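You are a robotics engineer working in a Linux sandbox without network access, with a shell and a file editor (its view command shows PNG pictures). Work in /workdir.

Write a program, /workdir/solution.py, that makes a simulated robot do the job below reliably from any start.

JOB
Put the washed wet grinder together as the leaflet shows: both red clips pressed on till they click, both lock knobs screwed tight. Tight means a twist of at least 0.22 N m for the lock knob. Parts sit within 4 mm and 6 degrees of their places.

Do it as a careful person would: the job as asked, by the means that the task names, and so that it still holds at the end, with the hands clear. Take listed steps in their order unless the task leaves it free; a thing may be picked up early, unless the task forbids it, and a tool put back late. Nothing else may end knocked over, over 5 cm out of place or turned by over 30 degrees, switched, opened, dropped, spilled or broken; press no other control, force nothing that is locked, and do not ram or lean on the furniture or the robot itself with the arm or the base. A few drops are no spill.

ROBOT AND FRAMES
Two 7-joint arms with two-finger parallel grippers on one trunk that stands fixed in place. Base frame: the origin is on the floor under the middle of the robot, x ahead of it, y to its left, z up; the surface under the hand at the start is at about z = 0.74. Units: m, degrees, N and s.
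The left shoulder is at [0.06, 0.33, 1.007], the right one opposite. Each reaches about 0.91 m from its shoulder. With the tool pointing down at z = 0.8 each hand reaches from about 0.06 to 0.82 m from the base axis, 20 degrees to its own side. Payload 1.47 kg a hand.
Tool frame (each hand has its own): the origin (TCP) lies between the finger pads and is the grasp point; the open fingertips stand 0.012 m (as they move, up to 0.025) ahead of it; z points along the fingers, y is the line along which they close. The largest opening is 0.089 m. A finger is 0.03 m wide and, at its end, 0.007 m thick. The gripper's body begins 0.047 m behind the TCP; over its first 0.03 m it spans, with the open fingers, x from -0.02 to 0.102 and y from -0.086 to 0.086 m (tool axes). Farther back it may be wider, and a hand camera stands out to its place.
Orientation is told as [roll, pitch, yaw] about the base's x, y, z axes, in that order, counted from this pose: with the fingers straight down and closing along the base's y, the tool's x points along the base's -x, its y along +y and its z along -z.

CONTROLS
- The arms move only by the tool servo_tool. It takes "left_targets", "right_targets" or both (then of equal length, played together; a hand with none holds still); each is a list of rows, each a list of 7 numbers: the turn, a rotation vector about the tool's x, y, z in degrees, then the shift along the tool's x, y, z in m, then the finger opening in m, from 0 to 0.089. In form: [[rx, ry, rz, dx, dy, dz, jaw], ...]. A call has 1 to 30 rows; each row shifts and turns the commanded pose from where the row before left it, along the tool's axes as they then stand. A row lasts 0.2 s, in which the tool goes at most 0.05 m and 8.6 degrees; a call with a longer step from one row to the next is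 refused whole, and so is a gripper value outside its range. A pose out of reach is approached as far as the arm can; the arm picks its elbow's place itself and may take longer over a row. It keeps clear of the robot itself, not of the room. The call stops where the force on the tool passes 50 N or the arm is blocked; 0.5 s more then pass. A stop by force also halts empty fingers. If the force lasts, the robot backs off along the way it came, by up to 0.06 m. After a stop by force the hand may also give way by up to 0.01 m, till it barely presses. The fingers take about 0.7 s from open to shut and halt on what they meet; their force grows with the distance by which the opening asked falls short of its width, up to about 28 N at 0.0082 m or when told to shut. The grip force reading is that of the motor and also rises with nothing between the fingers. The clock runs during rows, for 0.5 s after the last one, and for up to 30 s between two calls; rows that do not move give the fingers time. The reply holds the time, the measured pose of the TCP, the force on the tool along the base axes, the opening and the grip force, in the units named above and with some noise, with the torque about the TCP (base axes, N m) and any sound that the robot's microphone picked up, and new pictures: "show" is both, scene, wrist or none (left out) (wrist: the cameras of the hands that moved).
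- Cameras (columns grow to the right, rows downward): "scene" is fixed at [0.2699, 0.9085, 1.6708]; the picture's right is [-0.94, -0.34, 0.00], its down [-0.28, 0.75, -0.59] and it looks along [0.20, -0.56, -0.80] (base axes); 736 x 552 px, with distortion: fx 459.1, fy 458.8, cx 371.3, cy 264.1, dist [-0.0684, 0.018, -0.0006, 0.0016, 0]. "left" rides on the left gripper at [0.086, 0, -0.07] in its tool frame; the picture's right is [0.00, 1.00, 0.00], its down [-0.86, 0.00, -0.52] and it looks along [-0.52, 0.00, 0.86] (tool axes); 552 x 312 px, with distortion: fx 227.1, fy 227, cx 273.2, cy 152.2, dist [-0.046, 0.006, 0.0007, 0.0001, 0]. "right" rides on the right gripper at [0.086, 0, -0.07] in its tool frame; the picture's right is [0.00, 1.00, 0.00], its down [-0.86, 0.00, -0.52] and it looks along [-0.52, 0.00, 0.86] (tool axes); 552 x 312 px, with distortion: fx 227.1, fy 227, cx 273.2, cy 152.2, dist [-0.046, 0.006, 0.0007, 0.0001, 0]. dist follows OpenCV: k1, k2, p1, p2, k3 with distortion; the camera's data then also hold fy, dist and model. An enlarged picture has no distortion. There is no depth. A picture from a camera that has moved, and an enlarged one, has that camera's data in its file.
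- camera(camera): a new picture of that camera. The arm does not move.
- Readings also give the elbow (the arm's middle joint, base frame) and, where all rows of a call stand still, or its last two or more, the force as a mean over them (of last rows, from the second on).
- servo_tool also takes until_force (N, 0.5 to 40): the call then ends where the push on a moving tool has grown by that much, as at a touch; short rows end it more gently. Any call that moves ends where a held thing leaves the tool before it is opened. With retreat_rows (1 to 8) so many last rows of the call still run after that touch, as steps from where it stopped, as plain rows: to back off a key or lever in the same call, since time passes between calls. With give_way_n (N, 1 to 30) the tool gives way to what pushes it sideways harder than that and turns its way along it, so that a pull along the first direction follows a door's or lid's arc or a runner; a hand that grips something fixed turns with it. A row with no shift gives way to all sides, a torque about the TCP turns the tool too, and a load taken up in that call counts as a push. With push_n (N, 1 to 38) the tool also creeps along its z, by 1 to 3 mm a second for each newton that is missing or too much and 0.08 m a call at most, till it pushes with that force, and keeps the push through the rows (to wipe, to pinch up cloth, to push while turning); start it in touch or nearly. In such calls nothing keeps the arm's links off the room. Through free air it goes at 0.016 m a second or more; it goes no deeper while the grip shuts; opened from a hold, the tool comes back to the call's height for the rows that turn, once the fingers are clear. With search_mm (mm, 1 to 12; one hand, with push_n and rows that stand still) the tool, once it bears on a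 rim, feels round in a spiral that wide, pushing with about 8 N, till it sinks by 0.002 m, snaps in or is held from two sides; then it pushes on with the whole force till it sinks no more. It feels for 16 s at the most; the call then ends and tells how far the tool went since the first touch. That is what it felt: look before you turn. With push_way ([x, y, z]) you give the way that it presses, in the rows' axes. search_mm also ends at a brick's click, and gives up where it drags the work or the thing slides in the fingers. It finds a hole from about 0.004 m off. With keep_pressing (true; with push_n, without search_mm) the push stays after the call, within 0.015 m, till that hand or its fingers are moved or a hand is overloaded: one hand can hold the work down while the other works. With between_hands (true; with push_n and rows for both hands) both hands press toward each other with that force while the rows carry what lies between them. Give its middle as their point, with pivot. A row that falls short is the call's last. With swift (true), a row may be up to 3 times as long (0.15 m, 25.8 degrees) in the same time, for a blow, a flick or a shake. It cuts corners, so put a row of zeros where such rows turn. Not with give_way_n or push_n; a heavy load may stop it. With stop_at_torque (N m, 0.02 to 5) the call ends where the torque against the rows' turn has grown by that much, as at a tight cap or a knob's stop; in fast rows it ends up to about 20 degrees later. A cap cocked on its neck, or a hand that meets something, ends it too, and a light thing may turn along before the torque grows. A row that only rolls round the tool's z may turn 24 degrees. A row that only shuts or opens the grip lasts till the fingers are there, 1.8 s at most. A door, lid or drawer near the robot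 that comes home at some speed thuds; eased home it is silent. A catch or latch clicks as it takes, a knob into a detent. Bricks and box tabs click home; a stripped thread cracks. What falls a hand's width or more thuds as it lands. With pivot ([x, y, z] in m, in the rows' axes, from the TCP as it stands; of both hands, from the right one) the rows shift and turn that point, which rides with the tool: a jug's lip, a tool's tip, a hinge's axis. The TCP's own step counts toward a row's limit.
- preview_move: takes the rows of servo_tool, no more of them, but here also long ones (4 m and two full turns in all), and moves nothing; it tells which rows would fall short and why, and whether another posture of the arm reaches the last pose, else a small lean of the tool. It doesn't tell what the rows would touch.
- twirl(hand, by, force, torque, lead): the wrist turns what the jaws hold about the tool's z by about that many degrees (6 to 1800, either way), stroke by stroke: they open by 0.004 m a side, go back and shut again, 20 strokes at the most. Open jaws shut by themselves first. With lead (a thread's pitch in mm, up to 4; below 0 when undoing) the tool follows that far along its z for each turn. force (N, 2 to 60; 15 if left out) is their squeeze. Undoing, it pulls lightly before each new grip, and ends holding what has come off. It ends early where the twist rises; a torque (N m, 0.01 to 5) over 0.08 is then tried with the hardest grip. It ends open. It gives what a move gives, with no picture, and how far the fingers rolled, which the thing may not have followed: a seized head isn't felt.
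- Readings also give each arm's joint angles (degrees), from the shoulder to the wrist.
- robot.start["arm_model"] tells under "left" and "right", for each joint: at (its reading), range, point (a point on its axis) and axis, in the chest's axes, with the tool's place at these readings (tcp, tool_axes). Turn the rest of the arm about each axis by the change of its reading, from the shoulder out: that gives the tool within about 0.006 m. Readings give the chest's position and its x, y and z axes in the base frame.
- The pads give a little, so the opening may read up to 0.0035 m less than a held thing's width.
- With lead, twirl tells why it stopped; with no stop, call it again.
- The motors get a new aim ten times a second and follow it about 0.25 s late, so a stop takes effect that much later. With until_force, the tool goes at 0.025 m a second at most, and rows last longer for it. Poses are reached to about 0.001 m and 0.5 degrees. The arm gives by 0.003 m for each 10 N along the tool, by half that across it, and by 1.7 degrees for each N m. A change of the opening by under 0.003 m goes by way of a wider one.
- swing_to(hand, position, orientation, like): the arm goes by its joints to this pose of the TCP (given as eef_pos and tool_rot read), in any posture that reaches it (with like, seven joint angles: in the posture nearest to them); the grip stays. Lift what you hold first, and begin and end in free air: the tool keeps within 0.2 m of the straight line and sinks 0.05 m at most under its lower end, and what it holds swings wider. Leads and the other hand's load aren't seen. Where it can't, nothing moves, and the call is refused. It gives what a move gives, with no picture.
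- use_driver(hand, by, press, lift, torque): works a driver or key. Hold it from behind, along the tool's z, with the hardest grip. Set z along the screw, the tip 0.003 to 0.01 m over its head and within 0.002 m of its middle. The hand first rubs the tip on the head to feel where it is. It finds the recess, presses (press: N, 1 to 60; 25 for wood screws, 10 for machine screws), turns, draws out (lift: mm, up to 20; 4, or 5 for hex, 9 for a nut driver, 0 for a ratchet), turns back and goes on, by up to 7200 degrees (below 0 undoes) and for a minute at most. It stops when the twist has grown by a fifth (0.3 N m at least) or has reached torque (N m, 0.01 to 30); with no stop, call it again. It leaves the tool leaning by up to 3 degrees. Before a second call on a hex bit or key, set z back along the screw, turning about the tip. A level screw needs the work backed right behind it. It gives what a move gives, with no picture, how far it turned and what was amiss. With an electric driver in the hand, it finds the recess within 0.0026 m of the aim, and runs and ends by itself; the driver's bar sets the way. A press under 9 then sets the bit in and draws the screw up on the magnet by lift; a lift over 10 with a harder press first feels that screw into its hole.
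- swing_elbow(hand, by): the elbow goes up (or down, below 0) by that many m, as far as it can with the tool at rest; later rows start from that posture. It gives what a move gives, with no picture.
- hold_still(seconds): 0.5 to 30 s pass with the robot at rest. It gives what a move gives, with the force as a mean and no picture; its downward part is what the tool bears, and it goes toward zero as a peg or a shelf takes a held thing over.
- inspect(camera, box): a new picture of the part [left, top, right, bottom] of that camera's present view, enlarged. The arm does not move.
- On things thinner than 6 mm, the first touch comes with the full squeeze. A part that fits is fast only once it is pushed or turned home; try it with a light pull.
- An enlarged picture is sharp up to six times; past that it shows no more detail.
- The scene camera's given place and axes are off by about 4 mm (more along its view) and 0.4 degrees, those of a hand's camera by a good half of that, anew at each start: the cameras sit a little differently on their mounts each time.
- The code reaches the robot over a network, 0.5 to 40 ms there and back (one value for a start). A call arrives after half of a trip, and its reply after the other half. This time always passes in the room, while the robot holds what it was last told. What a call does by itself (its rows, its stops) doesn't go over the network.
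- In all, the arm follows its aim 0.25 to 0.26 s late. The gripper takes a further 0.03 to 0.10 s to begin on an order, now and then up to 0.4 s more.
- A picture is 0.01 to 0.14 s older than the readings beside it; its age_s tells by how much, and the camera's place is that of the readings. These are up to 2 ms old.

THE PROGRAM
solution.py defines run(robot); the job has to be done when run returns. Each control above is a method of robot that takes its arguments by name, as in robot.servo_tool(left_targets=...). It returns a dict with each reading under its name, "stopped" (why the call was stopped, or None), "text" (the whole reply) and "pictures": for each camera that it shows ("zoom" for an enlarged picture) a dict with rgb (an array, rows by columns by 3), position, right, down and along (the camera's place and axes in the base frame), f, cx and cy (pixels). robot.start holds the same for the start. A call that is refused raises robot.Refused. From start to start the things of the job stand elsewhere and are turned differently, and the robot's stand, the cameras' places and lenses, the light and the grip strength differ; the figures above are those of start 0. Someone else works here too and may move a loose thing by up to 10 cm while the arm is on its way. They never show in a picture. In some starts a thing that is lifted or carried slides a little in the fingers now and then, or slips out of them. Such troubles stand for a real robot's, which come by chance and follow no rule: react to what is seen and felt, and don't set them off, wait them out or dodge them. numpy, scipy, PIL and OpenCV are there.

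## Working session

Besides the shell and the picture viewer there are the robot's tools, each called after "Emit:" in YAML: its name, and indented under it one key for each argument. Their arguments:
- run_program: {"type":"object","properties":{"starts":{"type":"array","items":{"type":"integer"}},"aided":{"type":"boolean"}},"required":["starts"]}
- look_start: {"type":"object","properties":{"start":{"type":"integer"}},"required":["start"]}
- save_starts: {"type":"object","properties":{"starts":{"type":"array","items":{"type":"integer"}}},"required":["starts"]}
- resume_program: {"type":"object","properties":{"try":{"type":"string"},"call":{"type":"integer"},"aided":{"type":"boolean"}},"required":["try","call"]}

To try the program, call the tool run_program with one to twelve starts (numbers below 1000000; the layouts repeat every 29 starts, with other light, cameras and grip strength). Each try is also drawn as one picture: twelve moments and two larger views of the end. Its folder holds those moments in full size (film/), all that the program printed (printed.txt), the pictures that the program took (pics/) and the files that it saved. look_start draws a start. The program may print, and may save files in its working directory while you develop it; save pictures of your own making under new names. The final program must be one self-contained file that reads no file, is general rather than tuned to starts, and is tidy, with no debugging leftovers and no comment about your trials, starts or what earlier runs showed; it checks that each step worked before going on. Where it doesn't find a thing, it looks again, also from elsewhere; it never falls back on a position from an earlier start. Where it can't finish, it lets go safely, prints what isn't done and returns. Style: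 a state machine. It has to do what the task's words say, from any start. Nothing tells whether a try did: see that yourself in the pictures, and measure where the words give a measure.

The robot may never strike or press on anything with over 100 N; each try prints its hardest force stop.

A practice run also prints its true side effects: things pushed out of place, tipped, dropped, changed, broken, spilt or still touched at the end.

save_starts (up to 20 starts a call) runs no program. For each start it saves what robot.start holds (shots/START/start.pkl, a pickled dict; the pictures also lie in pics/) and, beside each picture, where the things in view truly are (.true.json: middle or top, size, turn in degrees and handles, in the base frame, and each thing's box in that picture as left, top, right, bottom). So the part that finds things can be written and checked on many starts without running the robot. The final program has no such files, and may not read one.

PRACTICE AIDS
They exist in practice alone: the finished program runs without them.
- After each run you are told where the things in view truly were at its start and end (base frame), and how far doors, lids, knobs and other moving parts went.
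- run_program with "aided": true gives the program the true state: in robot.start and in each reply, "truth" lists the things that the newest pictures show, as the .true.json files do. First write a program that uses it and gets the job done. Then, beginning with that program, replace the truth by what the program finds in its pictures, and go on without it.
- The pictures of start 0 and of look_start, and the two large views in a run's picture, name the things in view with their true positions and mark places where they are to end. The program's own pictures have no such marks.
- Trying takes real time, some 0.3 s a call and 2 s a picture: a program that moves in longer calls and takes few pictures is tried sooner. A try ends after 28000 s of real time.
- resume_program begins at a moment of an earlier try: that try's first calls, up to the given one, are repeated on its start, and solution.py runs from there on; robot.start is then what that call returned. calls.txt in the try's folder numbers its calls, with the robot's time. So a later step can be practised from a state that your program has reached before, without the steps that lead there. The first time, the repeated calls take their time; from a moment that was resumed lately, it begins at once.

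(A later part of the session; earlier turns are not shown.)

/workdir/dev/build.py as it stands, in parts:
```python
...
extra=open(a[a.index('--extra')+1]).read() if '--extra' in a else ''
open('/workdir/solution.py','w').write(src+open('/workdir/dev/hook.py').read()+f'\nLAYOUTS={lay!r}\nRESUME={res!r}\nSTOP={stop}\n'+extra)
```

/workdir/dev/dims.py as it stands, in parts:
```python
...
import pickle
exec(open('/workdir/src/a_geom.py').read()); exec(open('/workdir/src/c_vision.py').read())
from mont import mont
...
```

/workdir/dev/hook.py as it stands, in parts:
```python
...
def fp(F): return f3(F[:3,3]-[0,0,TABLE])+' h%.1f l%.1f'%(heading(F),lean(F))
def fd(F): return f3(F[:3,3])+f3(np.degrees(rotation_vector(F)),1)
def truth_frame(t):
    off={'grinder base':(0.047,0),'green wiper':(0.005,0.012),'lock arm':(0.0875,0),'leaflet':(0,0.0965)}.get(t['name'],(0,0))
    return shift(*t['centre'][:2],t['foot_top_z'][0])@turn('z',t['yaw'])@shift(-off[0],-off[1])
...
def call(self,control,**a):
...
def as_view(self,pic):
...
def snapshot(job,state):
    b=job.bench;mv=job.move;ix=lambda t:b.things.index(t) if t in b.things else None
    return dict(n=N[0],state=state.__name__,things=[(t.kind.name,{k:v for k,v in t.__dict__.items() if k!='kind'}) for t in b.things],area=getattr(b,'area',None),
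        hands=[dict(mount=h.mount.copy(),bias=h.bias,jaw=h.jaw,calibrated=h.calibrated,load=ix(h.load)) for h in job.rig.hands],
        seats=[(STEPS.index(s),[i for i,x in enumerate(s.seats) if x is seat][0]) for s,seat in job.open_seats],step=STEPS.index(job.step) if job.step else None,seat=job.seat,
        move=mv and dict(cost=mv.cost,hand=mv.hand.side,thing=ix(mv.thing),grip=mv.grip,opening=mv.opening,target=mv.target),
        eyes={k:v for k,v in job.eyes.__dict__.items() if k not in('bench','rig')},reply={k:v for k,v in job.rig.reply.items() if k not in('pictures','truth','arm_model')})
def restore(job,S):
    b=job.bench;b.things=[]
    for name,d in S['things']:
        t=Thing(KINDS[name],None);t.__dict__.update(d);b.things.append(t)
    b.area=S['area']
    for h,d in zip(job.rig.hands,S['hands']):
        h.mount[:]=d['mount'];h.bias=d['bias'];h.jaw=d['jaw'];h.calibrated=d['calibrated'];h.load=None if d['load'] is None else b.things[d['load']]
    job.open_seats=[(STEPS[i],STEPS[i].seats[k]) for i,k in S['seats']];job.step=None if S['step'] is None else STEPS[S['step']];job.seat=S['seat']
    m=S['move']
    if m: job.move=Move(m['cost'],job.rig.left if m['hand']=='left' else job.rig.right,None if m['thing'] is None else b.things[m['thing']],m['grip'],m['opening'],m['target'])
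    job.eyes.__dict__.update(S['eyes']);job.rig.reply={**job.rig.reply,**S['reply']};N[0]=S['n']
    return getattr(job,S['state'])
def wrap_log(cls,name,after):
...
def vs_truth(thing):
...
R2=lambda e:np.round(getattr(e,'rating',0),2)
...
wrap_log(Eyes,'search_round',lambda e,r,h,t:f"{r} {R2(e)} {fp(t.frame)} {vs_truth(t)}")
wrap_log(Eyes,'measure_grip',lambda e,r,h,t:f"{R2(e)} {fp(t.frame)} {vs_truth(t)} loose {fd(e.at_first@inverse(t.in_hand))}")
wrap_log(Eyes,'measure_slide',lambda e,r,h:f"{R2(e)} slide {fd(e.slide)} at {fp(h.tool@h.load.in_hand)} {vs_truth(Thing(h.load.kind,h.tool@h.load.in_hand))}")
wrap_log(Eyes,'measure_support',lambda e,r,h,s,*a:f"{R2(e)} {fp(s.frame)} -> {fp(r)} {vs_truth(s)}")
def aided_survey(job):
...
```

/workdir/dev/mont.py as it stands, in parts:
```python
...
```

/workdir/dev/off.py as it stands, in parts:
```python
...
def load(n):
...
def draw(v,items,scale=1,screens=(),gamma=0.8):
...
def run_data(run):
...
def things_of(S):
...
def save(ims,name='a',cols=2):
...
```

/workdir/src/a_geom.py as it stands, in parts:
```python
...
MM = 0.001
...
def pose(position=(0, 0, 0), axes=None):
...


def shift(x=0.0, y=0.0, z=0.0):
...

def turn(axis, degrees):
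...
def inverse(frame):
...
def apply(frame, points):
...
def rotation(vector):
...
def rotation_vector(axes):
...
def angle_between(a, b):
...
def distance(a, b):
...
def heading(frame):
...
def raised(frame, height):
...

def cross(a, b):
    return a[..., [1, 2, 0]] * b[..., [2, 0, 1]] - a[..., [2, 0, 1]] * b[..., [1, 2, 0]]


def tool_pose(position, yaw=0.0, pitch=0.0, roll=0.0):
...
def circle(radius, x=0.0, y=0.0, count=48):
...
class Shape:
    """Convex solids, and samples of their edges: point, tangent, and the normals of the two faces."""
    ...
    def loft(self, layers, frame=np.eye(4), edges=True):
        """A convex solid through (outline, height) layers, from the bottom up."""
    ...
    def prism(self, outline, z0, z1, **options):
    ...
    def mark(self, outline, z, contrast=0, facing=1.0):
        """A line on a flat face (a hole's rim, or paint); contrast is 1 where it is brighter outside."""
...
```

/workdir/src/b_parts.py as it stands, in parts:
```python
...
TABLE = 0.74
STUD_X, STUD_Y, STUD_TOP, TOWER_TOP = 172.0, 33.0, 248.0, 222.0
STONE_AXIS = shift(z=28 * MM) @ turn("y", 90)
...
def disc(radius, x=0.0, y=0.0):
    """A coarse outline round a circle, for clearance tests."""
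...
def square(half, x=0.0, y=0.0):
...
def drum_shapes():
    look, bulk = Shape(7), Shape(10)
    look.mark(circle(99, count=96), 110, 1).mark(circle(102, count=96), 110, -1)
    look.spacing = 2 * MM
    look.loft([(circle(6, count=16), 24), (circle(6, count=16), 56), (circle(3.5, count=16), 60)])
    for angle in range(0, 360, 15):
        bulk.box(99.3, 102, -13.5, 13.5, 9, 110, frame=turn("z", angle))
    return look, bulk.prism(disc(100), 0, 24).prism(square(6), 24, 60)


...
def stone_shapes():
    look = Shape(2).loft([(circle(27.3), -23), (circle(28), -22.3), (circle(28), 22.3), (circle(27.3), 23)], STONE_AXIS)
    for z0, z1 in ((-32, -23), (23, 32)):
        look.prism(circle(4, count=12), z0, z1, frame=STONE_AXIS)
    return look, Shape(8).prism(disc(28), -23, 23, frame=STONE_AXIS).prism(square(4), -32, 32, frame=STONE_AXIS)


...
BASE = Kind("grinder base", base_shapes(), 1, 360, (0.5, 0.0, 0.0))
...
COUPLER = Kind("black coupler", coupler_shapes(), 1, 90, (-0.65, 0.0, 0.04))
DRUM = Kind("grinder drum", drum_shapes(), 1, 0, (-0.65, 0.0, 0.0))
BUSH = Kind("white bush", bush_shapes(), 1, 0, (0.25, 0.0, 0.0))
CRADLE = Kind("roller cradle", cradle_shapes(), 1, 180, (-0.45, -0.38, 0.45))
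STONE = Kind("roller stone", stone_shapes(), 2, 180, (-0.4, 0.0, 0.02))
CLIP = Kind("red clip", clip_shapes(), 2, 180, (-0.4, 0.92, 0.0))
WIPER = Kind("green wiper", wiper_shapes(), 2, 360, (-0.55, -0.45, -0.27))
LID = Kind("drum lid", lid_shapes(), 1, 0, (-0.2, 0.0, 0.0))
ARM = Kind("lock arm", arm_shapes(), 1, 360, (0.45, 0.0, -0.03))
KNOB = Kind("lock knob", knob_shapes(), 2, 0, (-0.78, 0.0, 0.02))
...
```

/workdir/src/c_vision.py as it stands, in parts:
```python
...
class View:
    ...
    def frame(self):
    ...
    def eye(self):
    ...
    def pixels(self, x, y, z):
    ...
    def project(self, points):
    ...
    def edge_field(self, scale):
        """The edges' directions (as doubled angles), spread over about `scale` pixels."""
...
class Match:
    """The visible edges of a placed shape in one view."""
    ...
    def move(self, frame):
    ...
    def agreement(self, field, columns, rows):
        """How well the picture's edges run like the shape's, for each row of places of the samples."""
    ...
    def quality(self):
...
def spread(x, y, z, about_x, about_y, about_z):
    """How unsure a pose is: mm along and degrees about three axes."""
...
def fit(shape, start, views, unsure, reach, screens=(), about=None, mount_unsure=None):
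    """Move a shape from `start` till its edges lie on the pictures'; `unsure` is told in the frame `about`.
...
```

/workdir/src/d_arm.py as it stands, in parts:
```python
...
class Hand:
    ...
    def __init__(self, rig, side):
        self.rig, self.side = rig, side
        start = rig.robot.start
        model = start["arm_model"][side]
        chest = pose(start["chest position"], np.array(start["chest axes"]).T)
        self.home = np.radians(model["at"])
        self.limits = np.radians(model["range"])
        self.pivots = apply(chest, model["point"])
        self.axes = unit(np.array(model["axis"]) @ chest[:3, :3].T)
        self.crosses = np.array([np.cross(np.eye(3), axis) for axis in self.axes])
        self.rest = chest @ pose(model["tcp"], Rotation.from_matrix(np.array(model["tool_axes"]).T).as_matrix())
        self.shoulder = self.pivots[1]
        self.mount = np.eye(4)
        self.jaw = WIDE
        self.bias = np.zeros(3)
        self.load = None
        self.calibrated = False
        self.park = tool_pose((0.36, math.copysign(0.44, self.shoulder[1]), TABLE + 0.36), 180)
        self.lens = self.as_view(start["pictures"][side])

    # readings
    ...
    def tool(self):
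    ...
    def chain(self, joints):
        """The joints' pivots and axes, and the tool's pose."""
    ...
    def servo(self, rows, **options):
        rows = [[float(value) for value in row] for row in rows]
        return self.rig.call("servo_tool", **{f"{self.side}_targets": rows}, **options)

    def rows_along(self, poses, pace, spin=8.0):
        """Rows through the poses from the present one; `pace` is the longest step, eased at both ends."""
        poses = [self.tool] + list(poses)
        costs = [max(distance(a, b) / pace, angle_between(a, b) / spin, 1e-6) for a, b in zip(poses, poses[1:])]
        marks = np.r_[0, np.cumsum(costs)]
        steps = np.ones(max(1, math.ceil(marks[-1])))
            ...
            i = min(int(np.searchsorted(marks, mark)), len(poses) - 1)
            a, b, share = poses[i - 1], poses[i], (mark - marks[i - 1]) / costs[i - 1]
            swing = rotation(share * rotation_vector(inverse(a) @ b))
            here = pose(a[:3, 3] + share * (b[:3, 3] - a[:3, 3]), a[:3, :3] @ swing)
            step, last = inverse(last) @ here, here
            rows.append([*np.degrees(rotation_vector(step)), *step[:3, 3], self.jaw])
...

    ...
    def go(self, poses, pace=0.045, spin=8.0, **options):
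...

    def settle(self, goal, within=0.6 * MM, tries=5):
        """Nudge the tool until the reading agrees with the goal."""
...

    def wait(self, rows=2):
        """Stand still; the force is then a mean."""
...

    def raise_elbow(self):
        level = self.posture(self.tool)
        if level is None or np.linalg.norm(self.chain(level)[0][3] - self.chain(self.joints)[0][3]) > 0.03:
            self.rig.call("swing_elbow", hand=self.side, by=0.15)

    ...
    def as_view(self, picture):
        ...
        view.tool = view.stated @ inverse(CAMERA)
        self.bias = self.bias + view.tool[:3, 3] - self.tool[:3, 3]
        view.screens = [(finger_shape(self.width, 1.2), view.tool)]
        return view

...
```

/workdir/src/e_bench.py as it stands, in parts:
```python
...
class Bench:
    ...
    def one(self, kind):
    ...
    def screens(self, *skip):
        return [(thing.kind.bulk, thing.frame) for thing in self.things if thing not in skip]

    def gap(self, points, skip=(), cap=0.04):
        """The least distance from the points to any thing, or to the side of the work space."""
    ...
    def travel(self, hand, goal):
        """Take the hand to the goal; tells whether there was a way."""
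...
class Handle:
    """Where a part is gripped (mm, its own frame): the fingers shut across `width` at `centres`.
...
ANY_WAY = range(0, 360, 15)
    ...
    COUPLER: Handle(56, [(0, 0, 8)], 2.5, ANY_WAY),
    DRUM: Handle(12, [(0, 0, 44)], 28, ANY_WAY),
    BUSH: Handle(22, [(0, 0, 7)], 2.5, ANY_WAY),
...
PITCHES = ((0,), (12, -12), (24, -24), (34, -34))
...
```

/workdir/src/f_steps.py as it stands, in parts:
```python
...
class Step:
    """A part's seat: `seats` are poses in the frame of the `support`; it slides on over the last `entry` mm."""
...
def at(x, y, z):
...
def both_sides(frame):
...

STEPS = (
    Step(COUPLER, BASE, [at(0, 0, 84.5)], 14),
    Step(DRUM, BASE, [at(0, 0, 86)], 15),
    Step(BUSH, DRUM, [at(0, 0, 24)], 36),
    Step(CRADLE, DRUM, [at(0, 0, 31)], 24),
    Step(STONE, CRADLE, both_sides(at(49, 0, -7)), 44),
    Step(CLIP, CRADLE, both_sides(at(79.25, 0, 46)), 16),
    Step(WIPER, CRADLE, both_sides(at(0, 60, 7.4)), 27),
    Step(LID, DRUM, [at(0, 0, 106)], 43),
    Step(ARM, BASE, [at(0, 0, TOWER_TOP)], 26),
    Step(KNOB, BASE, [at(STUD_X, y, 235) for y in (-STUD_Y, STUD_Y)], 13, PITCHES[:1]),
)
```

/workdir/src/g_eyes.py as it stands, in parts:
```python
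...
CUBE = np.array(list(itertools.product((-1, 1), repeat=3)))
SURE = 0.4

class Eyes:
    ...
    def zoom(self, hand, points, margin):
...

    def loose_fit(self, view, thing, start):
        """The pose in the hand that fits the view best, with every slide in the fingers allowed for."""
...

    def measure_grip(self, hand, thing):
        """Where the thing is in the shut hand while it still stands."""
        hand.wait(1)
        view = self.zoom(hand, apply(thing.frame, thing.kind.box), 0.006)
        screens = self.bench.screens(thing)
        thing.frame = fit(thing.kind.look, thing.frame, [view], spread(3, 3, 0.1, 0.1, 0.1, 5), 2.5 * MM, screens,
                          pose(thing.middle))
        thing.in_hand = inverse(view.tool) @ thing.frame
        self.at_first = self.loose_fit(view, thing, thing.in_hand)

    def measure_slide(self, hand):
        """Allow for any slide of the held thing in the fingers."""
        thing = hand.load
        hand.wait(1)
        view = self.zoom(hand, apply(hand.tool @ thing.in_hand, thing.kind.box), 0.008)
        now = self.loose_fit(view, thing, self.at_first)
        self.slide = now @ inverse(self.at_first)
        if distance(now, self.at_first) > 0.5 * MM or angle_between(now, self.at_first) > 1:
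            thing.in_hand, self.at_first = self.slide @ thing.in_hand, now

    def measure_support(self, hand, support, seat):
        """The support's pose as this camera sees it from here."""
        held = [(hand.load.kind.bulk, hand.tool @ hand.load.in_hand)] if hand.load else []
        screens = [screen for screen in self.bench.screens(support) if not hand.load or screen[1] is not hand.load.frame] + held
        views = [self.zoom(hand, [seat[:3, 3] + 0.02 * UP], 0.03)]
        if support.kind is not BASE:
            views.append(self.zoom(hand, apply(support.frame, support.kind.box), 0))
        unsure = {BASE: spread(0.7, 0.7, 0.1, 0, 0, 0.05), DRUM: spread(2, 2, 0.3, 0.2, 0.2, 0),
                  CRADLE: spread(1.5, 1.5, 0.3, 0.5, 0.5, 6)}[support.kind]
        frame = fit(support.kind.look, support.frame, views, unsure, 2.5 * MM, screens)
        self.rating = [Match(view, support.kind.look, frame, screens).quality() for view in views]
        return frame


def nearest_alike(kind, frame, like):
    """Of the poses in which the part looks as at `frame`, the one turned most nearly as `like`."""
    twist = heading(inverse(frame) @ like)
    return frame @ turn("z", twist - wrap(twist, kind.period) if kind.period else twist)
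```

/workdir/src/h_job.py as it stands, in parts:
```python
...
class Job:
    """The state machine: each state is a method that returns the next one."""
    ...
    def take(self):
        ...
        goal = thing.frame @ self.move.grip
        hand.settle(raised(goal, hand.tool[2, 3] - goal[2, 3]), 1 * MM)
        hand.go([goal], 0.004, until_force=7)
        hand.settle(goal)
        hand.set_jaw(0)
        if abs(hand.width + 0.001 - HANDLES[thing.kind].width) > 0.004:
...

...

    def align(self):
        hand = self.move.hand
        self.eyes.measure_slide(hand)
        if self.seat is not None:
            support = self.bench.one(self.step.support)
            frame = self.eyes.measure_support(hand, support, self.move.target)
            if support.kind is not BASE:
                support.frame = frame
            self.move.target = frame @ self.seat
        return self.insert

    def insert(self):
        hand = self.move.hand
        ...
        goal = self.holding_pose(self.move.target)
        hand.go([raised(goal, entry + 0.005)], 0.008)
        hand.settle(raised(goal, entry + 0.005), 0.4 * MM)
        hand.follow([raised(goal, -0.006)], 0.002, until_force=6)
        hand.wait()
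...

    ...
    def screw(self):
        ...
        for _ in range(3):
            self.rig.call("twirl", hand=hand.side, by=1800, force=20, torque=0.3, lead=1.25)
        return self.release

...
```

View /workdir/pics/a.png

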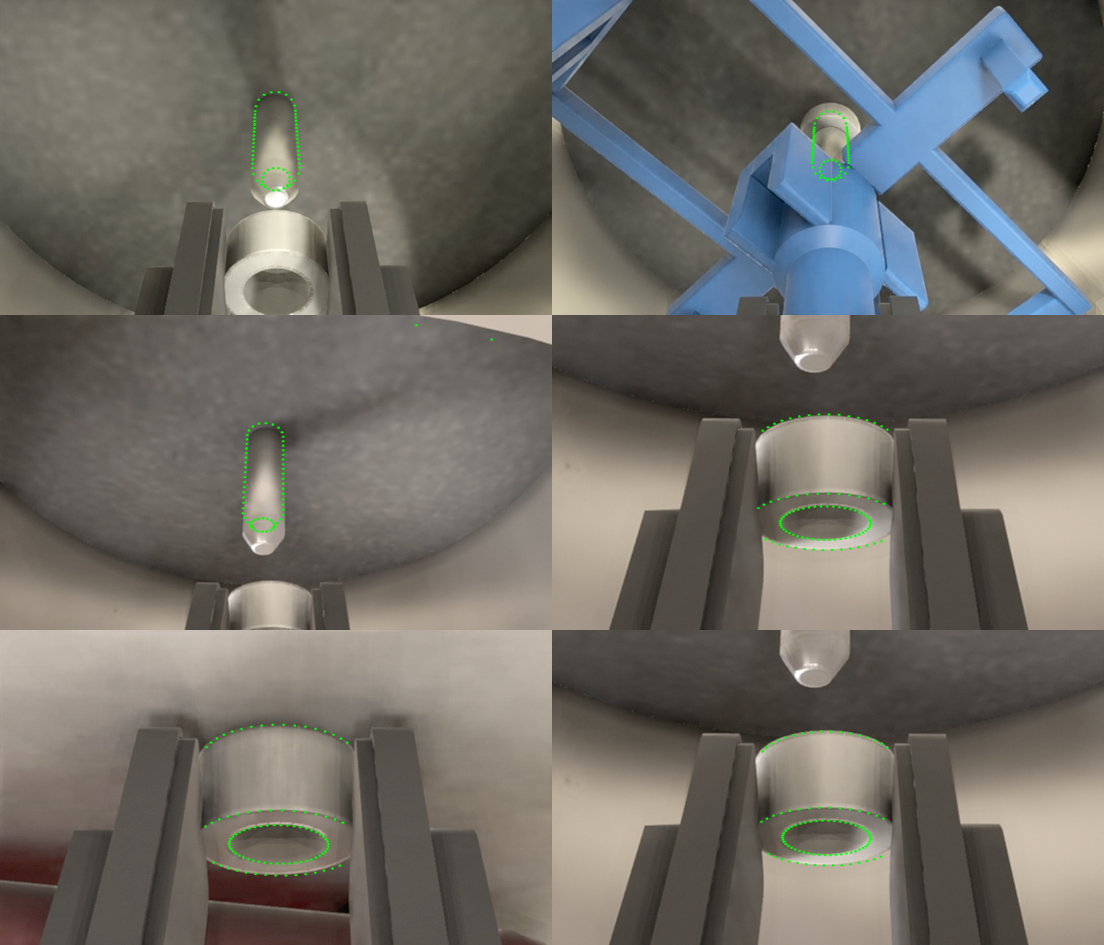

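```bash
cd /workdir; cat > /tmp/x.py <<'E'
def run(robot):
    job=Job(robot);h=job.rig.left
    job.bench.travel(h,tool_pose((0.45,0.25,1.08),180));h.wait(2)
    p0=h.tool
    def step(d,n=1,z=0,**o):
        h.servo([[0,0,0,*(np.array(d)*MM/n),h.jaw]]*n+[[0]*6+[h.jaw]]*z,**o);return fd(inverse(p0)@h.tool)
    out=[]
    for tag,d,n,z,k,o in (('zero',(0,0,0),1,0,5,{}),('x.3',(0.3,0,0),1,0,8,{}),('x-1',(-1,0,0),1,0,6,{}),('x+1 z2',(1,0,0),1,2,6,{}),('y.5 z4',(0,0.5,0),1,4,6,{}),('z5 n5',(0,0,5),5,0,5,{}),('z-5 n5 z2',(0,0,-5),5,2,5,{}),('z5 uf',(0,0,5),5,0,5,dict(until_force=6)),('z-.5',(0,0,-0.5),1,0,8,{})):
        p0=h.tool;out.append(tag+': '+' '.join(step(d,n,z,**o) for _ in range(k)))
    print('\n'.join(out))
E
python dev/build.py --extra /tmp/x.py
```

```text
(no output)
```

Emit:
run_program:
  starts: [2]
  aided: true

```text
start 2: the program ran to its end; ended at 66 s after 56 calls; force stops 0; side effects: none; picture: runs/015_start2/film.png
truly, at the start (base frame, m): black coupler middle [0.31, 0.29, 0.748], turned -78.0 degrees; grinder drum middle [0.383, 0.45, 0.795], turned -96.0 degrees; white bush middle [0.284, 0.112, 0.746], turned -81.0 degrees; roller cradle middle [0.349, -0.202, 0.799], turned -89.0 degrees; roller stone middle [0.476, -0.084, 0.768], turned 88.0 degrees; green wiper middle [0.668, 0.653, 0.762], turned -64.0 degrees; roller stone middle [0.487, -0.235, 0.768], turned 84.0 degrees; green wiper middle [0.306, 0.617, 0.762], turned -74.0 degrees; drum lid middle [0.629, 0.471, 0.752], turned -88.0 degrees; lock arm middle [0.651, -0.18, 0.746], turned 115.0 degrees; red clip middle [0.357, 0.025, 0.749], turned 156.0 degrees; red clip middle [0.299, -0.022, 0.749], turned 111.0 degrees; lock knob middle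 [0.398, -0.355, 0.751], turned -13.0 degrees; lock knob middle [0.478, -0.342, 0.751], turned 92.0 degrees; grinder base middle [0.5, 0.134, 0.864], turned -90.0 degrees
truly, at the end (base frame, m): black coupler middle [0.31, 0.29, 0.748], turned -78.0 degrees; grinder drum middle [0.383, 0.45, 0.795], turned -96.0 degrees; white bush middle [0.284, 0.112, 0.746], turned -81.0 degrees; roller cradle middle [0.349, -0.202, 0.799], turned -89.0 degrees; roller stone middle [0.476, -0.084, 0.768], turned 88.0 degrees; green wiper middle [0.668, 0.653, 0.762], turned -64.0 degrees; roller stone middle [0.487, -0.235, 0.768], turned 84.0 degrees; green wiper middle [0.306, 0.617, 0.762], turned -74.0 degrees; drum lid middle [0.629, 0.471, 0.752], turned -88.0 degrees; lock arm middle [0.651, -0.18, 0.746], turned 115.0 degrees; red clip middle [0.357, 0.025, 0.749], turned 156.0 degrees; red clip middle [0.299, -0.022, 0.749], turned 111.0 degrees; lock knob middle [0.398, -0.355, 0.751], turned -13.0 degrees; lock knob middle [0.478, -0.342, 0.751], turned 92.0 degrees; grinder base middle [0.5, 0.134, 0.864], turned -90.0 degrees
zero: [0.0 0.0 0.1][0.0 0.0 0.0] [0.0 0.0 -0.0][0.0 0.0 0.0] [0.0 0.0 -0.0][0.0 0.0 0.0] [0.0 0.0 -0.0][0.0 0.0 0.0] [0.0 0.0 -0.0][0.0 0.0 0.0]
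x.3: [0.0 0.0 -0.0][0.0 0.0 0.0] [0.0 0.0 -0.0][0.0 0.0 0.0] [1.3 0.5 0.1][0.0 0.0 0.0] [1.2 0.4 -0.0][0.0 0.0 0.0] [1.2 0.4 -0.0][0.0 0.0 0.0] [1.2 0.4 0.1][0.0 0.0 0.0] [1.2 0.4 -0.0][0.0 0.0 0.0] [2.1 0.2 0.2][0.0 0.0 0.0]
x-1: [-1.1 -0.6 0.0][0.0 0.0 0.0] [-2.3 -0.2 -0.3][0.0 0.0 0.0] [-2.2 -0.2 -0.2][0.0 0.0 0.0] [-3.1 0.1 -0.1][0.0 0.0 0.0] [-4.3 0.7 -0.2][0.0 0.0 0.0] [-5.9 0.0 0.0][0.0 0.0 0.0]
x+1 z2: [1.2 -0.3 0.1][0.0 0.0 0.0] [2.6 0.2 -0.2][0.0 0.0 0.0] [3.5 -0.2 -0.2][0.0 0.0 0.0] [4.6 0.5 -0.2][0.0 0.0 0.0] [5.6 -0.1 -0.3][0.0 0.0 0.0] [5.5 -0.0 -0.3][0.0 0.0 0.0]
y.5 z4: [0.4 0.9 0.1][0.0 0.0 0.0] [0.4 0.9 0.1][0.0 0.0 0.0] [1.0 2.3 0.2][0.0 0.0 0.0] [1.0 2.3 0.2][0.0 0.0 0.0] [1.0 2.3 0.2][0.0 0.0 0.0] [1.4 2.9 0.2][0.0 0.0 0.0]
z5 n5: [-0.9 0.3 4.6][0.0 0.0 0.0] [-1.6 0.6 10.6][0.0 0.0 0.0] [-0.6 0.2 15.0][0.0 0.0 0.0] [-0.6 0.1 19.2][0.0 0.0 0.0] [-0.3 -0.2 24.2][0.0 0.0 0.0]
z-5 n5 z2: [-0.5 -0.2 -3.8][0.0 0.0 0.0] [-0.7 0.8 -9.3][0.0 0.0 0.0] [-0.4 0.9 -14.6][0.0 0.0 0.0] [-0.2 0.6 -19.5][0.0 0.0 0.0] [-0.1 0.7 -24.0][0.0 0.0 0.0]
z5 uf: [0.2 -0.2 4.9][0.0 0.0 0.0] [0.3 -0.2 8.7][0.0 0.0 0.0] [-1.1 -0.7 14.7][0.0 0.0 0.0] [-0.7 -1.1 19.2][0.0 0.0 0.0] [-0.7 0.2 25.4][0.0 0.0 0.0]
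z-.5: [-0.1 -0.1 -1.4][0.0 0.0 0.0] [-0.1 -0.1 -1.3][0.0 0.0 0.0] [-0.1 -0.0 -2.4][0.0 0.0 0.0] [1.1 -0.9 -3.5][0.0 0.1 -0.0] [1.0 -0.8 -3.0][0.0 0.0 0.0] [1.0 -0.8 -3.1][0.0 0.0 0.0] [0.4 -0.5 -4.4][0.0 0.0 0.0] [0.5 -0.5 -4.3][0.0 0.0 0.0]
```

```bash
cd /workdir; export OMP_NUM_THREADS=1; cat > /tmp/v.py <<'E'
exec(open('/workdir/dev/off.py').read())
S2,V2=run_data('014_start2');S7,V7=run_data('014_start7')
def get(S,i,k,j=0): return [t for t in things_of(S['list'][i]) if t.kind is k][j]
data=[(V2[83],get(S2,12,DRUM).frame),(V2[86],get(S2,12,DRUM).frame),(V7[103],get(S7,20,DRUM).frame),(V7[106],get(S7,20,DRUM).frame)]
rim=Shape(7).mark(circle(99, count=96), 110, 1).mark(circle(102, count=96), 110, -1)
for V,a,b,F in ((V2,134,135,shift(0.5003,0.1782,TABLE+0.087)),(V7,152,153,shift(0.4496,0.2796,TABLE+0.087))):
    G=fit(rim,F,[V[b]],spread(2,2,0.1,0,0,0),2*MM);print(fp(G) if 0 else G[:3,3],Match(V[b],rim,G).quality());data.append((V[a],G))
data.append((V7[151],G))
def pin(z0,z1,z2,r): return Shape(1).loft([(circle(6,count=32),z0),(circle(6,count=32),z1),(circle(r,count=32),z2)])
for v,F in data:
    res=[(Match(v,pin(26,z2-d,z2,r),F).quality(),z2,d,r) for z2 in np.arange(62,72,0.5) for d in (4,6,8) for r in (2.5,3,3.5)]
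    z=max(res);print(np.round(z,2),np.round(max((Match(v,pin(z0,z[1]-z[2],z[1],z[3]),F).quality(),z0) for z0 in np.arange(20,31,0.5)),2))
def crop(im,v,p,h=45,s=5):
    x,y=v.project(p).astype(int);return cv2.resize(cv2.getRectSubPix(im,(2*h,2*h),(float(x),float(y))),None,fx=3,fy=3,interpolation=cv2.INTER_CUBIC)
save([crop(draw(v,[(pin(26,60,66,3),F)],gamma=0.6),v,apply(F,[0,0,0.05]),70) for v,F in data[:6]],cols=3)
E
python /tmp/v.py
```

```text
[0.50068175 0.17793001 0.82673914] 0.755397617816925
[0.44957809 0.28021571 0.82684309] 0.5316606760025024
[ 0.49 65.5   8.    3.5 ] [ 0.5 25. ]
[ 0.59 68.5   8.    3.  ] [ 0.59 26.  ]
[ 0.38 69.5   8.    3.5 ] [ 0.39 20.  ]
[ 0.39 67.5   6.    3.5 ] [ 0.39 26.  ]
[ 0.53 69.    6.    2.5 ] [ 0.53 26.  ]
[ 0.53 68.5   4.    3.5 ] [ 0.56 30.5 ]
[ 0.65 69.    6.    3.  ] [ 0.65 30.  ]
```

View /workdir/pics/a.png

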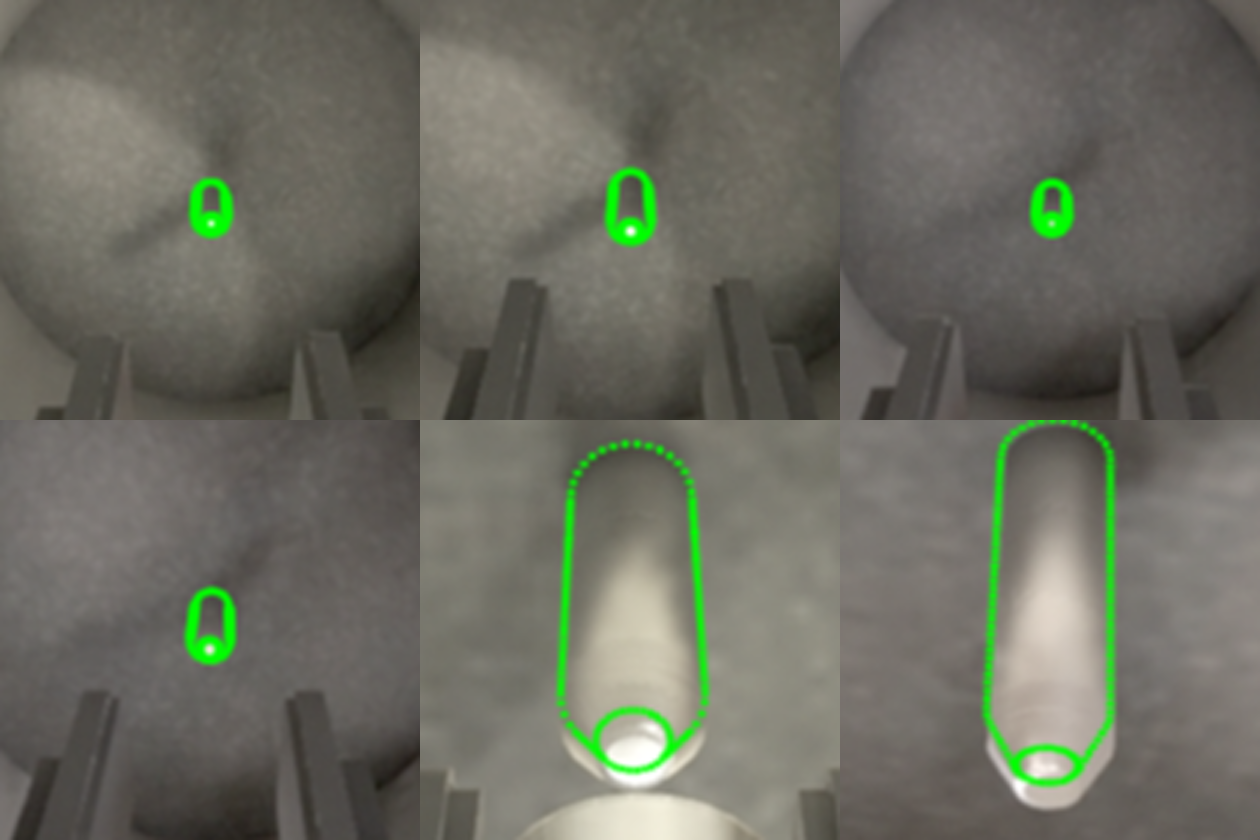

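```bash
cd /workdir; export OMP_NUM_THREADS=1; python - <<'E'
p='/workdir/src/b_parts.py';s=open(p).read()
s=s.replace("look.loft([(circle(6, count=16), 24), (circle(6, count=16), 56), (circle(3.5, count=16), 60)])","look.loft([(circle(6, count=16), 27), (circle(6, count=16), 63), (circle(2.9, count=16), 69)])")
s=s.replace("bulk.prism(disc(100), 0, 24).prism(square(6), 24, 60)","bulk.prism(disc(100), 0, 27).prism(square(6), 27, 69)")
open(p,'w').write(s)
E
cat > /tmp/v.py <<'E'
exec(open('/workdir/dev/off.py').read())
S2,V2=run_data('014_start2');S7,V7=run_data('014_start7')
def get(S,i,k,j=0): return [t for t in things_of(S['list'][i]) if t.kind is k][j]
def stone(r,h,ch):
    look=Shape(2).loft([(circle(r-ch), -h), (circle(r), -h+ch), (circle(r), h-ch), (circle(r-ch), h)] if ch else [(circle(r),-h),(circle(r),h)], STONE_AXIS)
    for z0, z1 in ((-32, -h), (h, 32)): look.prism(circle(4, count=12), z0, z1, frame=STONE_AXIS)
    return look
data=[(V2[188],get(S2,35,STONE,1).frame),(V7[194],[t for t in things_of(S7['list'][43]) if t.kind is STONE and t.frame[1,3]<-0.2][0].frame)]
ims=[]
for v,F in data:
    for r,h,ch in ((28,23,0.7),(28,23,0),(27.7,23,0),(27.7,22.5,0),(27.4,22.5,0),(28,23,1.5)):
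        sh=stone(r,h,ch);G=fit(sh,F,[v],spread(8,8,0,0,0,10),3*MM,about=pose(F[:3,3]));m=Match(v,sh,G)
        print(r,h,ch,np.round(G[:2,3]*1000,1),round(heading(G),1),[round(float(m.agreement(v.edge_field(s*MM/m.grain),*m.pixels.T[:,None])[0]),2) for s in (0.5,1,2)])
    im=v.rgb.astype(float);im=np.clip((im-np.percentile(im,3))/(np.percentile(im,98)-np.percentile(im,3))*220,0,255).astype(np.uint8)
    ims.append(cv2.resize(im[20:290,140:420],None,fx=2,fy=2,interpolation=cv2.INTER_CUBIC))
# bush
for V,S,i,ns in ((V2,S2,21,(129,133)),(V7,S7,29,(147,151))):
    b=get(S,i,BUSH)
    for r,ri,ch in ((11,6.55,0),(10.8,6.55,0),(11,6.55,0.5),(11,6.3,0)):
        sh=Shape(1.5).loft([(circle(r),0),(circle(r),12-ch),(circle(r-ch),12)] if ch else [(circle(r),0),(circle(r),12)]).mark(circle(ri),12,1);o=[]
        for n in ns:
            v=V[n];F=v.tool@b.in_hand;ab=pose(F[:3,3]+[0,0,0.006],(turn('z',heading(v.tool)))[:3,:3])
            G=fit(sh,F,[v],spread(0.6,0.3,3,0.5,3,0),2*MM,about=ab);o.append(f"{np.round((G[:3,3]-F[:3,3])*1000,1)} {angle_between(F,G):.1f} q{Match(v,sh,F).quality():.2f}>{Match(v,sh,G).quality():.2f}")
        print(r,ri,ch,o)
save(ims)
E
python /tmp/v.py
```

```text
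28 23 0.7 [ 488.4 -234.3] 83.7 [0.38, 0.48, 0.57]
28 23 0 [ 488.5 -234. ] 83.6 [0.38, 0.5, 0.59]
27.7 23 0 [ 488.4 -234.1] 83.6 [0.42, 0.51, 0.6]
27.7 22.5 0 [ 488.4 -234.4] 83.6 [0.41, 0.53, 0.61]
27.4 22.5 0 [ 488.2 -234.7] 83.3 [0.41, 0.53, 0.6]
28 23 1.5 [ 488.4 -234.9] 83.3 [0.49, 0.56, 0.58]
28 23 0.7 [ 418.7 -245.8] -156.8 [0.36, 0.46, 0.56]
28 23 0 [ 419.9 -245.2] -157.3 [0.31, 0.37, 0.49]
27.7 23 0 [ 418.8 -245.8] -156.4 [0.33, 0.47, 0.58]
27.7 22.5 0 [ 419.3 -245.4] -157.3 [0.39, 0.49, 0.57]
27.4 22.5 0 [ 419. -246.] -155.4 [0.4, 0.51, 0.58]
28 23 1.5 [ 419.2 -245.5] -157.1 [0.49, 0.56, 0.57]
11 6.55 0 ['[ 0.   0.2 -0.2] 0.1 q0.67>0.67', '[ 0.  -0.  -0.1] 0.4 q0.70>0.70']
10.8 6.55 0 ['[-0.1  0.1  0.1] 0.8 q0.68>0.69', '[-0.  -0.5  0.4] 0.2 q0.69>0.70']
11 6.55 0.5 ['[-0.2  0.3  0.2] 1.4 q0.63>0.64', '[-0.  -0.2  0.5] 0.7 q0.63>0.64']
11 6.3 0 ['[ 0.1  0.2 -0.1] 0.6 q0.64>0.64', '[0.1 0.1 0. ] 1.3 q0.69>0.69']
11 6.55 0 ['[ 0.  -0.1 -0. ] 0.4 q0.63>0.63', '[-0.2  0.2 -0.1] 0.6 q0.60>0.61']
10.8 6.55 0 ['[ 0.  -0.3 -0.1] 0.5 q0.63>0.64', '[-0.3  0.3  0. ] 0.4 q0.60>0.61']
11 6.55 0.5 ['[ 0.  -0.2 -0. ] 0.7 q0.57>0.58', '[-0.2  0.1  0. ] 0.5 q0.55>0.55']
11 6.3 0 ['[-0.1  0.  -0. ] 0.5 q0.65>0.65', '[-0.1  0.1 -0.1] 0.4 q0.61>0.62']
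```

View /workdir/pics/a.png

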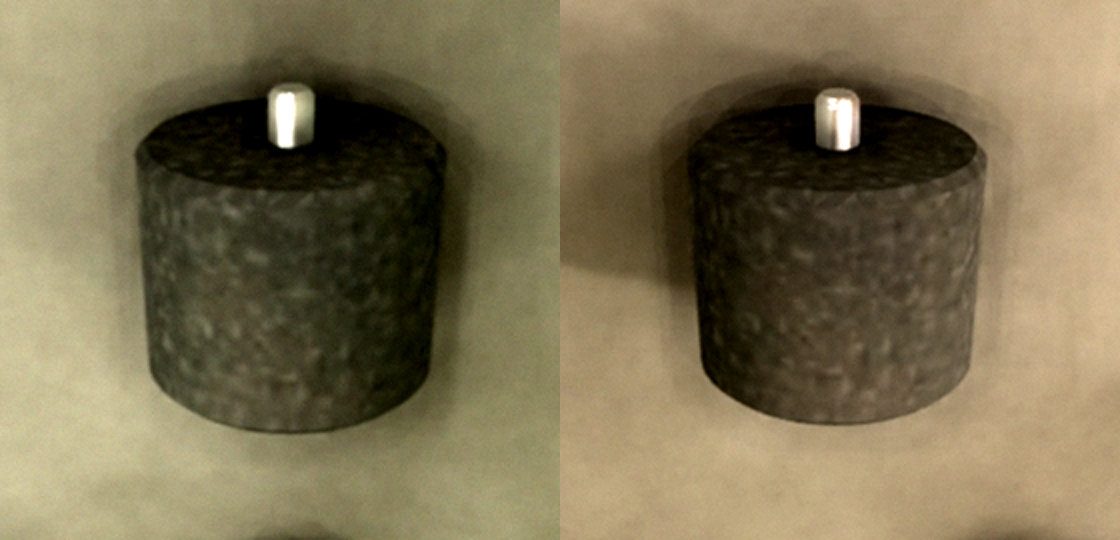

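```bash
cd /workdir; export OMP_NUM_THREADS=1; python - <<'E'
p='/workdir/src/b_parts.py';s=open(p).read()
s=s.replace("[(circle(27.3), -23), (circle(28), -22.3), (circle(28), 22.3), (circle(27.3), 23)]","[(circle(26.4), -23), (circle(28), -21.4), (circle(28), 21.4), (circle(26.4), 23)]")
open(p,'w').write(s)
p='/workdir/src/f_steps.py';s=open(p).read()
old=s[s.index("STEPS = ("):]
s=s.replace(old,'''STEPS = (
    Step(COUPLER, BASE, [at(0, 0, 85)], 13),
    Step(DRUM, BASE, [at(0, 0, 87)], 14),
    Step(BUSH, DRUM, [at(0, 0, 27)], 42),
    Step(CRADLE, DRUM, [at(0, 0, 33)], 31),
    Step(STONE, CRADLE, both_sides(at(49, 0, -6)), 44),
    Step(CLIP, CRADLE, both_sides(at(79.25, 0, 46)), 16),
    Step(WIPER, CRADLE, both_sides(at(0, 60, 7.4)), 27),
    Step(LID, DRUM, [at(0, 0, 106)], 45),
    Step(ARM, BASE, [at(0, 0, TOWER_TOP)], 26),
    Step(KNOB, BASE, [at(STUD_X, y, 235) for y in (-STUD_Y, STUD_Y)], 13, PITCHES[:1]),
)
''')
open(p,'w').write(s)
p='/workdir/src/d_arm.py';s=open(p).read()
s=s.replace('''        self.lens = self.as_view(start["pictures"][side])
''','''        self.command = np.eye(4)
        self.lens = self.as_view(start["pictures"][side])
        self.command = self.tool
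''')
s=s.replace('''        rows = [[float(value) for value in row] for row in rows]
        return self.rig.call("servo_tool", **{f"{self.side}_targets": rows}, **options)
''','''        """Play rows. The joints land a little beside the commanded pose, so that pose is tracked by a running mean."""
        rows = [[float(value) for value in row] for row in rows]
        reply = self.rig.call("servo_tool", **{f"{self.side}_targets": rows}, **options)
        for row in rows:
            self.command = self.command @ pose(row[3:6], rotation(np.radians(row[:3])))
        if reply["stopped"] or distance(self.command, self.tool) > 3 * MM or angle_between(self.command, self.tool) > 1:
            self.command = self.tool
        elif np.any(np.array(rows)[:, :6]):
            self.command = between(self.command, self.tool, 0.3)
        return reply

    def use(self, control, **arguments):
        reply = self.rig.call(control, hand=self.side, **arguments)
        self.command = self.tool
        return reply
''')
s=s.replace("poses = [self.tool] + list(poses)","poses = [self.command] + list(poses)")
s=s.replace('''            a, b, share = poses[i - 1], poses[i], (mark - marks[i - 1]) / costs[i - 1]
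            swing = rotation(share * rotation_vector(inverse(a) @ b))
            here = pose(a[:3, 3] + share * (b[:3, 3] - a[:3, 3]), a[:3, :3] @ swing)
''','''            here = between(poses[i - 1], poses[i], (mark - marks[i - 1]) / costs[i - 1])
''')
i=s.index("    def settle(");j=s.index("    def wait(")
s=s[:i]+s[j:]
s=s.replace('''        if level is None or np.linalg.norm(self.chain(level)[0][3] - self.chain(self.joints)[0][3]) > 0.03:
            self.rig.call("swing_elbow", hand=self.side, by=0.15)''','''        if level is None or self.chain(level)[0][3, 2] - self.chain(self.joints)[0][3, 2] > 0.02:
            self.use("swing_elbow", by=0.15)''')
s=s.replace('''        self.bias = self.bias + view.tool[:3, 3] - self.tool[:3, 3]
''','''        change = view.tool[:3, 3] - self.tool[:3, 3]
        self.bias, self.command = self.bias + change, shift(*change) @ self.command
''')
open(p,'w').write(s)
p='/workdir/src/a_geom.py';s=open(p).read()
s=s.replace('''def cross(a, b):''','''def between(a, b, share):
    swing = rotation(share * rotation_vector(inverse(a) @ b))
    return pose(a[:3, 3] + share * (b[:3, 3] - a[:3, 3]), a[:3, :3] @ swing)


def cross(a, b):''')
open(p,'w').write(s)
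p='/workdir/src/e_bench.py';s=open(p).read()
s=s.replace("DRUM: Handle(12, [(0, 0, 44)], 28, ANY_WAY)","DRUM: Handle(12, [(0, 0, 48)], 33, ANY_WAY)")
s=s.replace("if thing not in skip]\n\n    def gap","if thing not in skip]\n\n    def gap")
open(p,'w').write(s)

p='/workdir/src/g_eyes.py';s=open(p).read()
i=s.index("    def loose_fit");j=s.index("def nearest_alike")
s=s[:i]+'''    def measure_grip(self, hand, thing):
        """Where the thing is in the shut hand while it still stands."""
        hand.wait(1)
        view = self.zoom(hand, apply(thing.frame, thing.kind.box), 0.006)
        screens = self.bench.screens(thing)
        thing.frame = fit(thing.kind.look, thing.frame, [view], spread(3, 3, 0.1, 0.1, 0.1, 5), 2.5 * MM, screens,
                          pose(thing.middle))
        thing.in_hand = inverse(view.tool) @ thing.frame
        self.rating = Match(view, thing.kind.look, thing.frame, screens).quality()

    def measure_slide(self, hand):
        """Allow for any slide of the held thing, which goes downward and round the pads; gives the view used."""
        thing, shape = hand.load, hand.load.kind.look
        hand.wait(1)
        view = self.zoom(hand, apply(hand.tool @ thing.in_hand, thing.kind.box), 0.012)
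        held, screens = view.tool @ thing.in_hand, self.bench.screens(thing)
        across = view.tool[:3, 1]
        pads = shift(*apply(view.tool, [0, 0, 0.01])) @ turn("z", math.degrees(math.atan2(-across[0], across[1])))
        rated = [(Match(view, shape, held, screens).quality() + 0.03, held)]
        for drop, tilt in ((0, 0), (5, 0), (10, 0), (2, 10), (2, -10)):
            start = pads @ shift(z=-drop * MM) @ turn("y", tilt) @ inverse(pads) @ held
            frame = fit(shape, start, [view], spread(0.7, 0.3, 4, 0.5, 5, 2), 3 * MM, screens, pads)
            rated.append((Match(view, shape, frame, screens).quality() - 0.02 * bool(drop), frame))
            if max(quality for quality, _ in rated) > 0.55:
                break
        self.rating = [quality for quality, _ in rated]
        thing.frame = max(rated, key=lambda item: item[0])[1]
        self.slide = inverse(pads) @ thing.frame @ inverse(held) @ pads
        thing.in_hand = inverse(view.tool) @ thing.frame
        return view

    def measure_support(self, hand, support, views=()):
        """Measure anew what the next part is to sit on."""
        views = [*views, self.zoom(hand, apply(support.frame, support.kind.box), 0)]
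        screens = self.bench.screens(support)
        unsure = {BASE: spread(0.1, 0.1, 0, 0, 0, 0), DRUM: spread(1.5, 1.5, 0.3, 0.1, 0.1, 0),
                  CRADLE: spread(1, 1, 0.3, 0.5, 0.5, 8)}[support.kind]
        frame = fit(support.kind.look, support.frame, views, unsure, 3 * MM, screens)
        self.rating = [Match(view, support.kind.look, frame, screens).quality() for view in views]
        if support.kind is not BASE:
            support.frame = frame

    def measure_fitted(self, hand, thing):
        hand.wait(1)
        view = self.zoom(hand, apply(thing.frame, thing.kind.box), 0.008)
        screens = self.bench.screens(thing)
        thing.frame = fit(thing.kind.look, thing.frame, [view], spread(1.5, 1.5, 1.5, 1.5, 1.5, 5), 2.5 * MM, screens,
                          pose(thing.middle))
        self.rating = Match(view, thing.kind.look, thing.frame, screens).quality()


'''+s[j:]
s=s.replace("SURE = 0.4","SURE = 0.3")
open(p,'w').write(s)
p='/workdir/src/h_job.py';s=open(p).read()
s=s.replace('''        hand.settle(raised(goal, hand.tool[2, 3] - goal[2, 3]), 1 * MM)
        hand.go([goal], 0.004, until_force=7)
        hand.settle(goal)
''','''        hand.go([raised(goal, hand.tool[2, 3] - goal[2, 3] - 0.003), goal], 0.004, until_force=7)
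''')
i=s.index("    def align");j=s.index("    def insert")
s=s[:i]+'''    def align(self):
        hand = self.move.hand
        view = self.eyes.measure_slide(hand)
        if self.seat is not None:
            support = self.bench.one(self.step.support)
            self.eyes.measure_support(hand, support, [view])
            self.move.target = support.frame @ self.seat
        return self.insert

'''+s[j:]
s=s.replace('''        hand.go([raised(goal, entry + 0.005)], 0.008)
        hand.settle(raised(goal, entry + 0.005), 0.4 * MM)
''','''        for rise in (0.014, 0.009, 0.004):
            hand.go([raised(goal, entry + rise)], 0.006)
''')
s=s.replace('self.rig.call("twirl", hand=hand.side, by','hand.use("twirl", by')
s=s.replace('''        support = self.bench.one(self.step.support)
        entry = min(''','''        support = self.bench.one(self.step.support)
        self.eyes.measure_fitted(hand, thing)
        entry = min(''')
open(p,'w').write(s)
p='/workdir/dev/hook.py';s=open(p).read()
s=s.replace(" loose {fd(e.at_first@inverse(t.in_hand))}","")
s=s.replace('''{R2(e)} {fp(s.frame)} -> {fp(r)} {vs_truth(s)}")''','''{R2(e)} {fp(s.frame)} {vs_truth(s)}")
wrap_log(Eyes,'measure_fitted',lambda e,r,h,t:f"{R2(e)} {fp(t.frame)} {vs_truth(t)}")''')
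s=s.replace("hands=[dict(mount=h.mount.copy(),","hands=[dict(mount=h.mount.copy(),command=h.command,")
s=s.replace("h.bias=d['bias'];","h.bias=d['bias'];h.command=d['command'];")
s=s.replace("(0.047,0)","(0.045,0)")
open(p,'w').write(s)
E
python dev/build.py --aided
```

```text
(no output)
```

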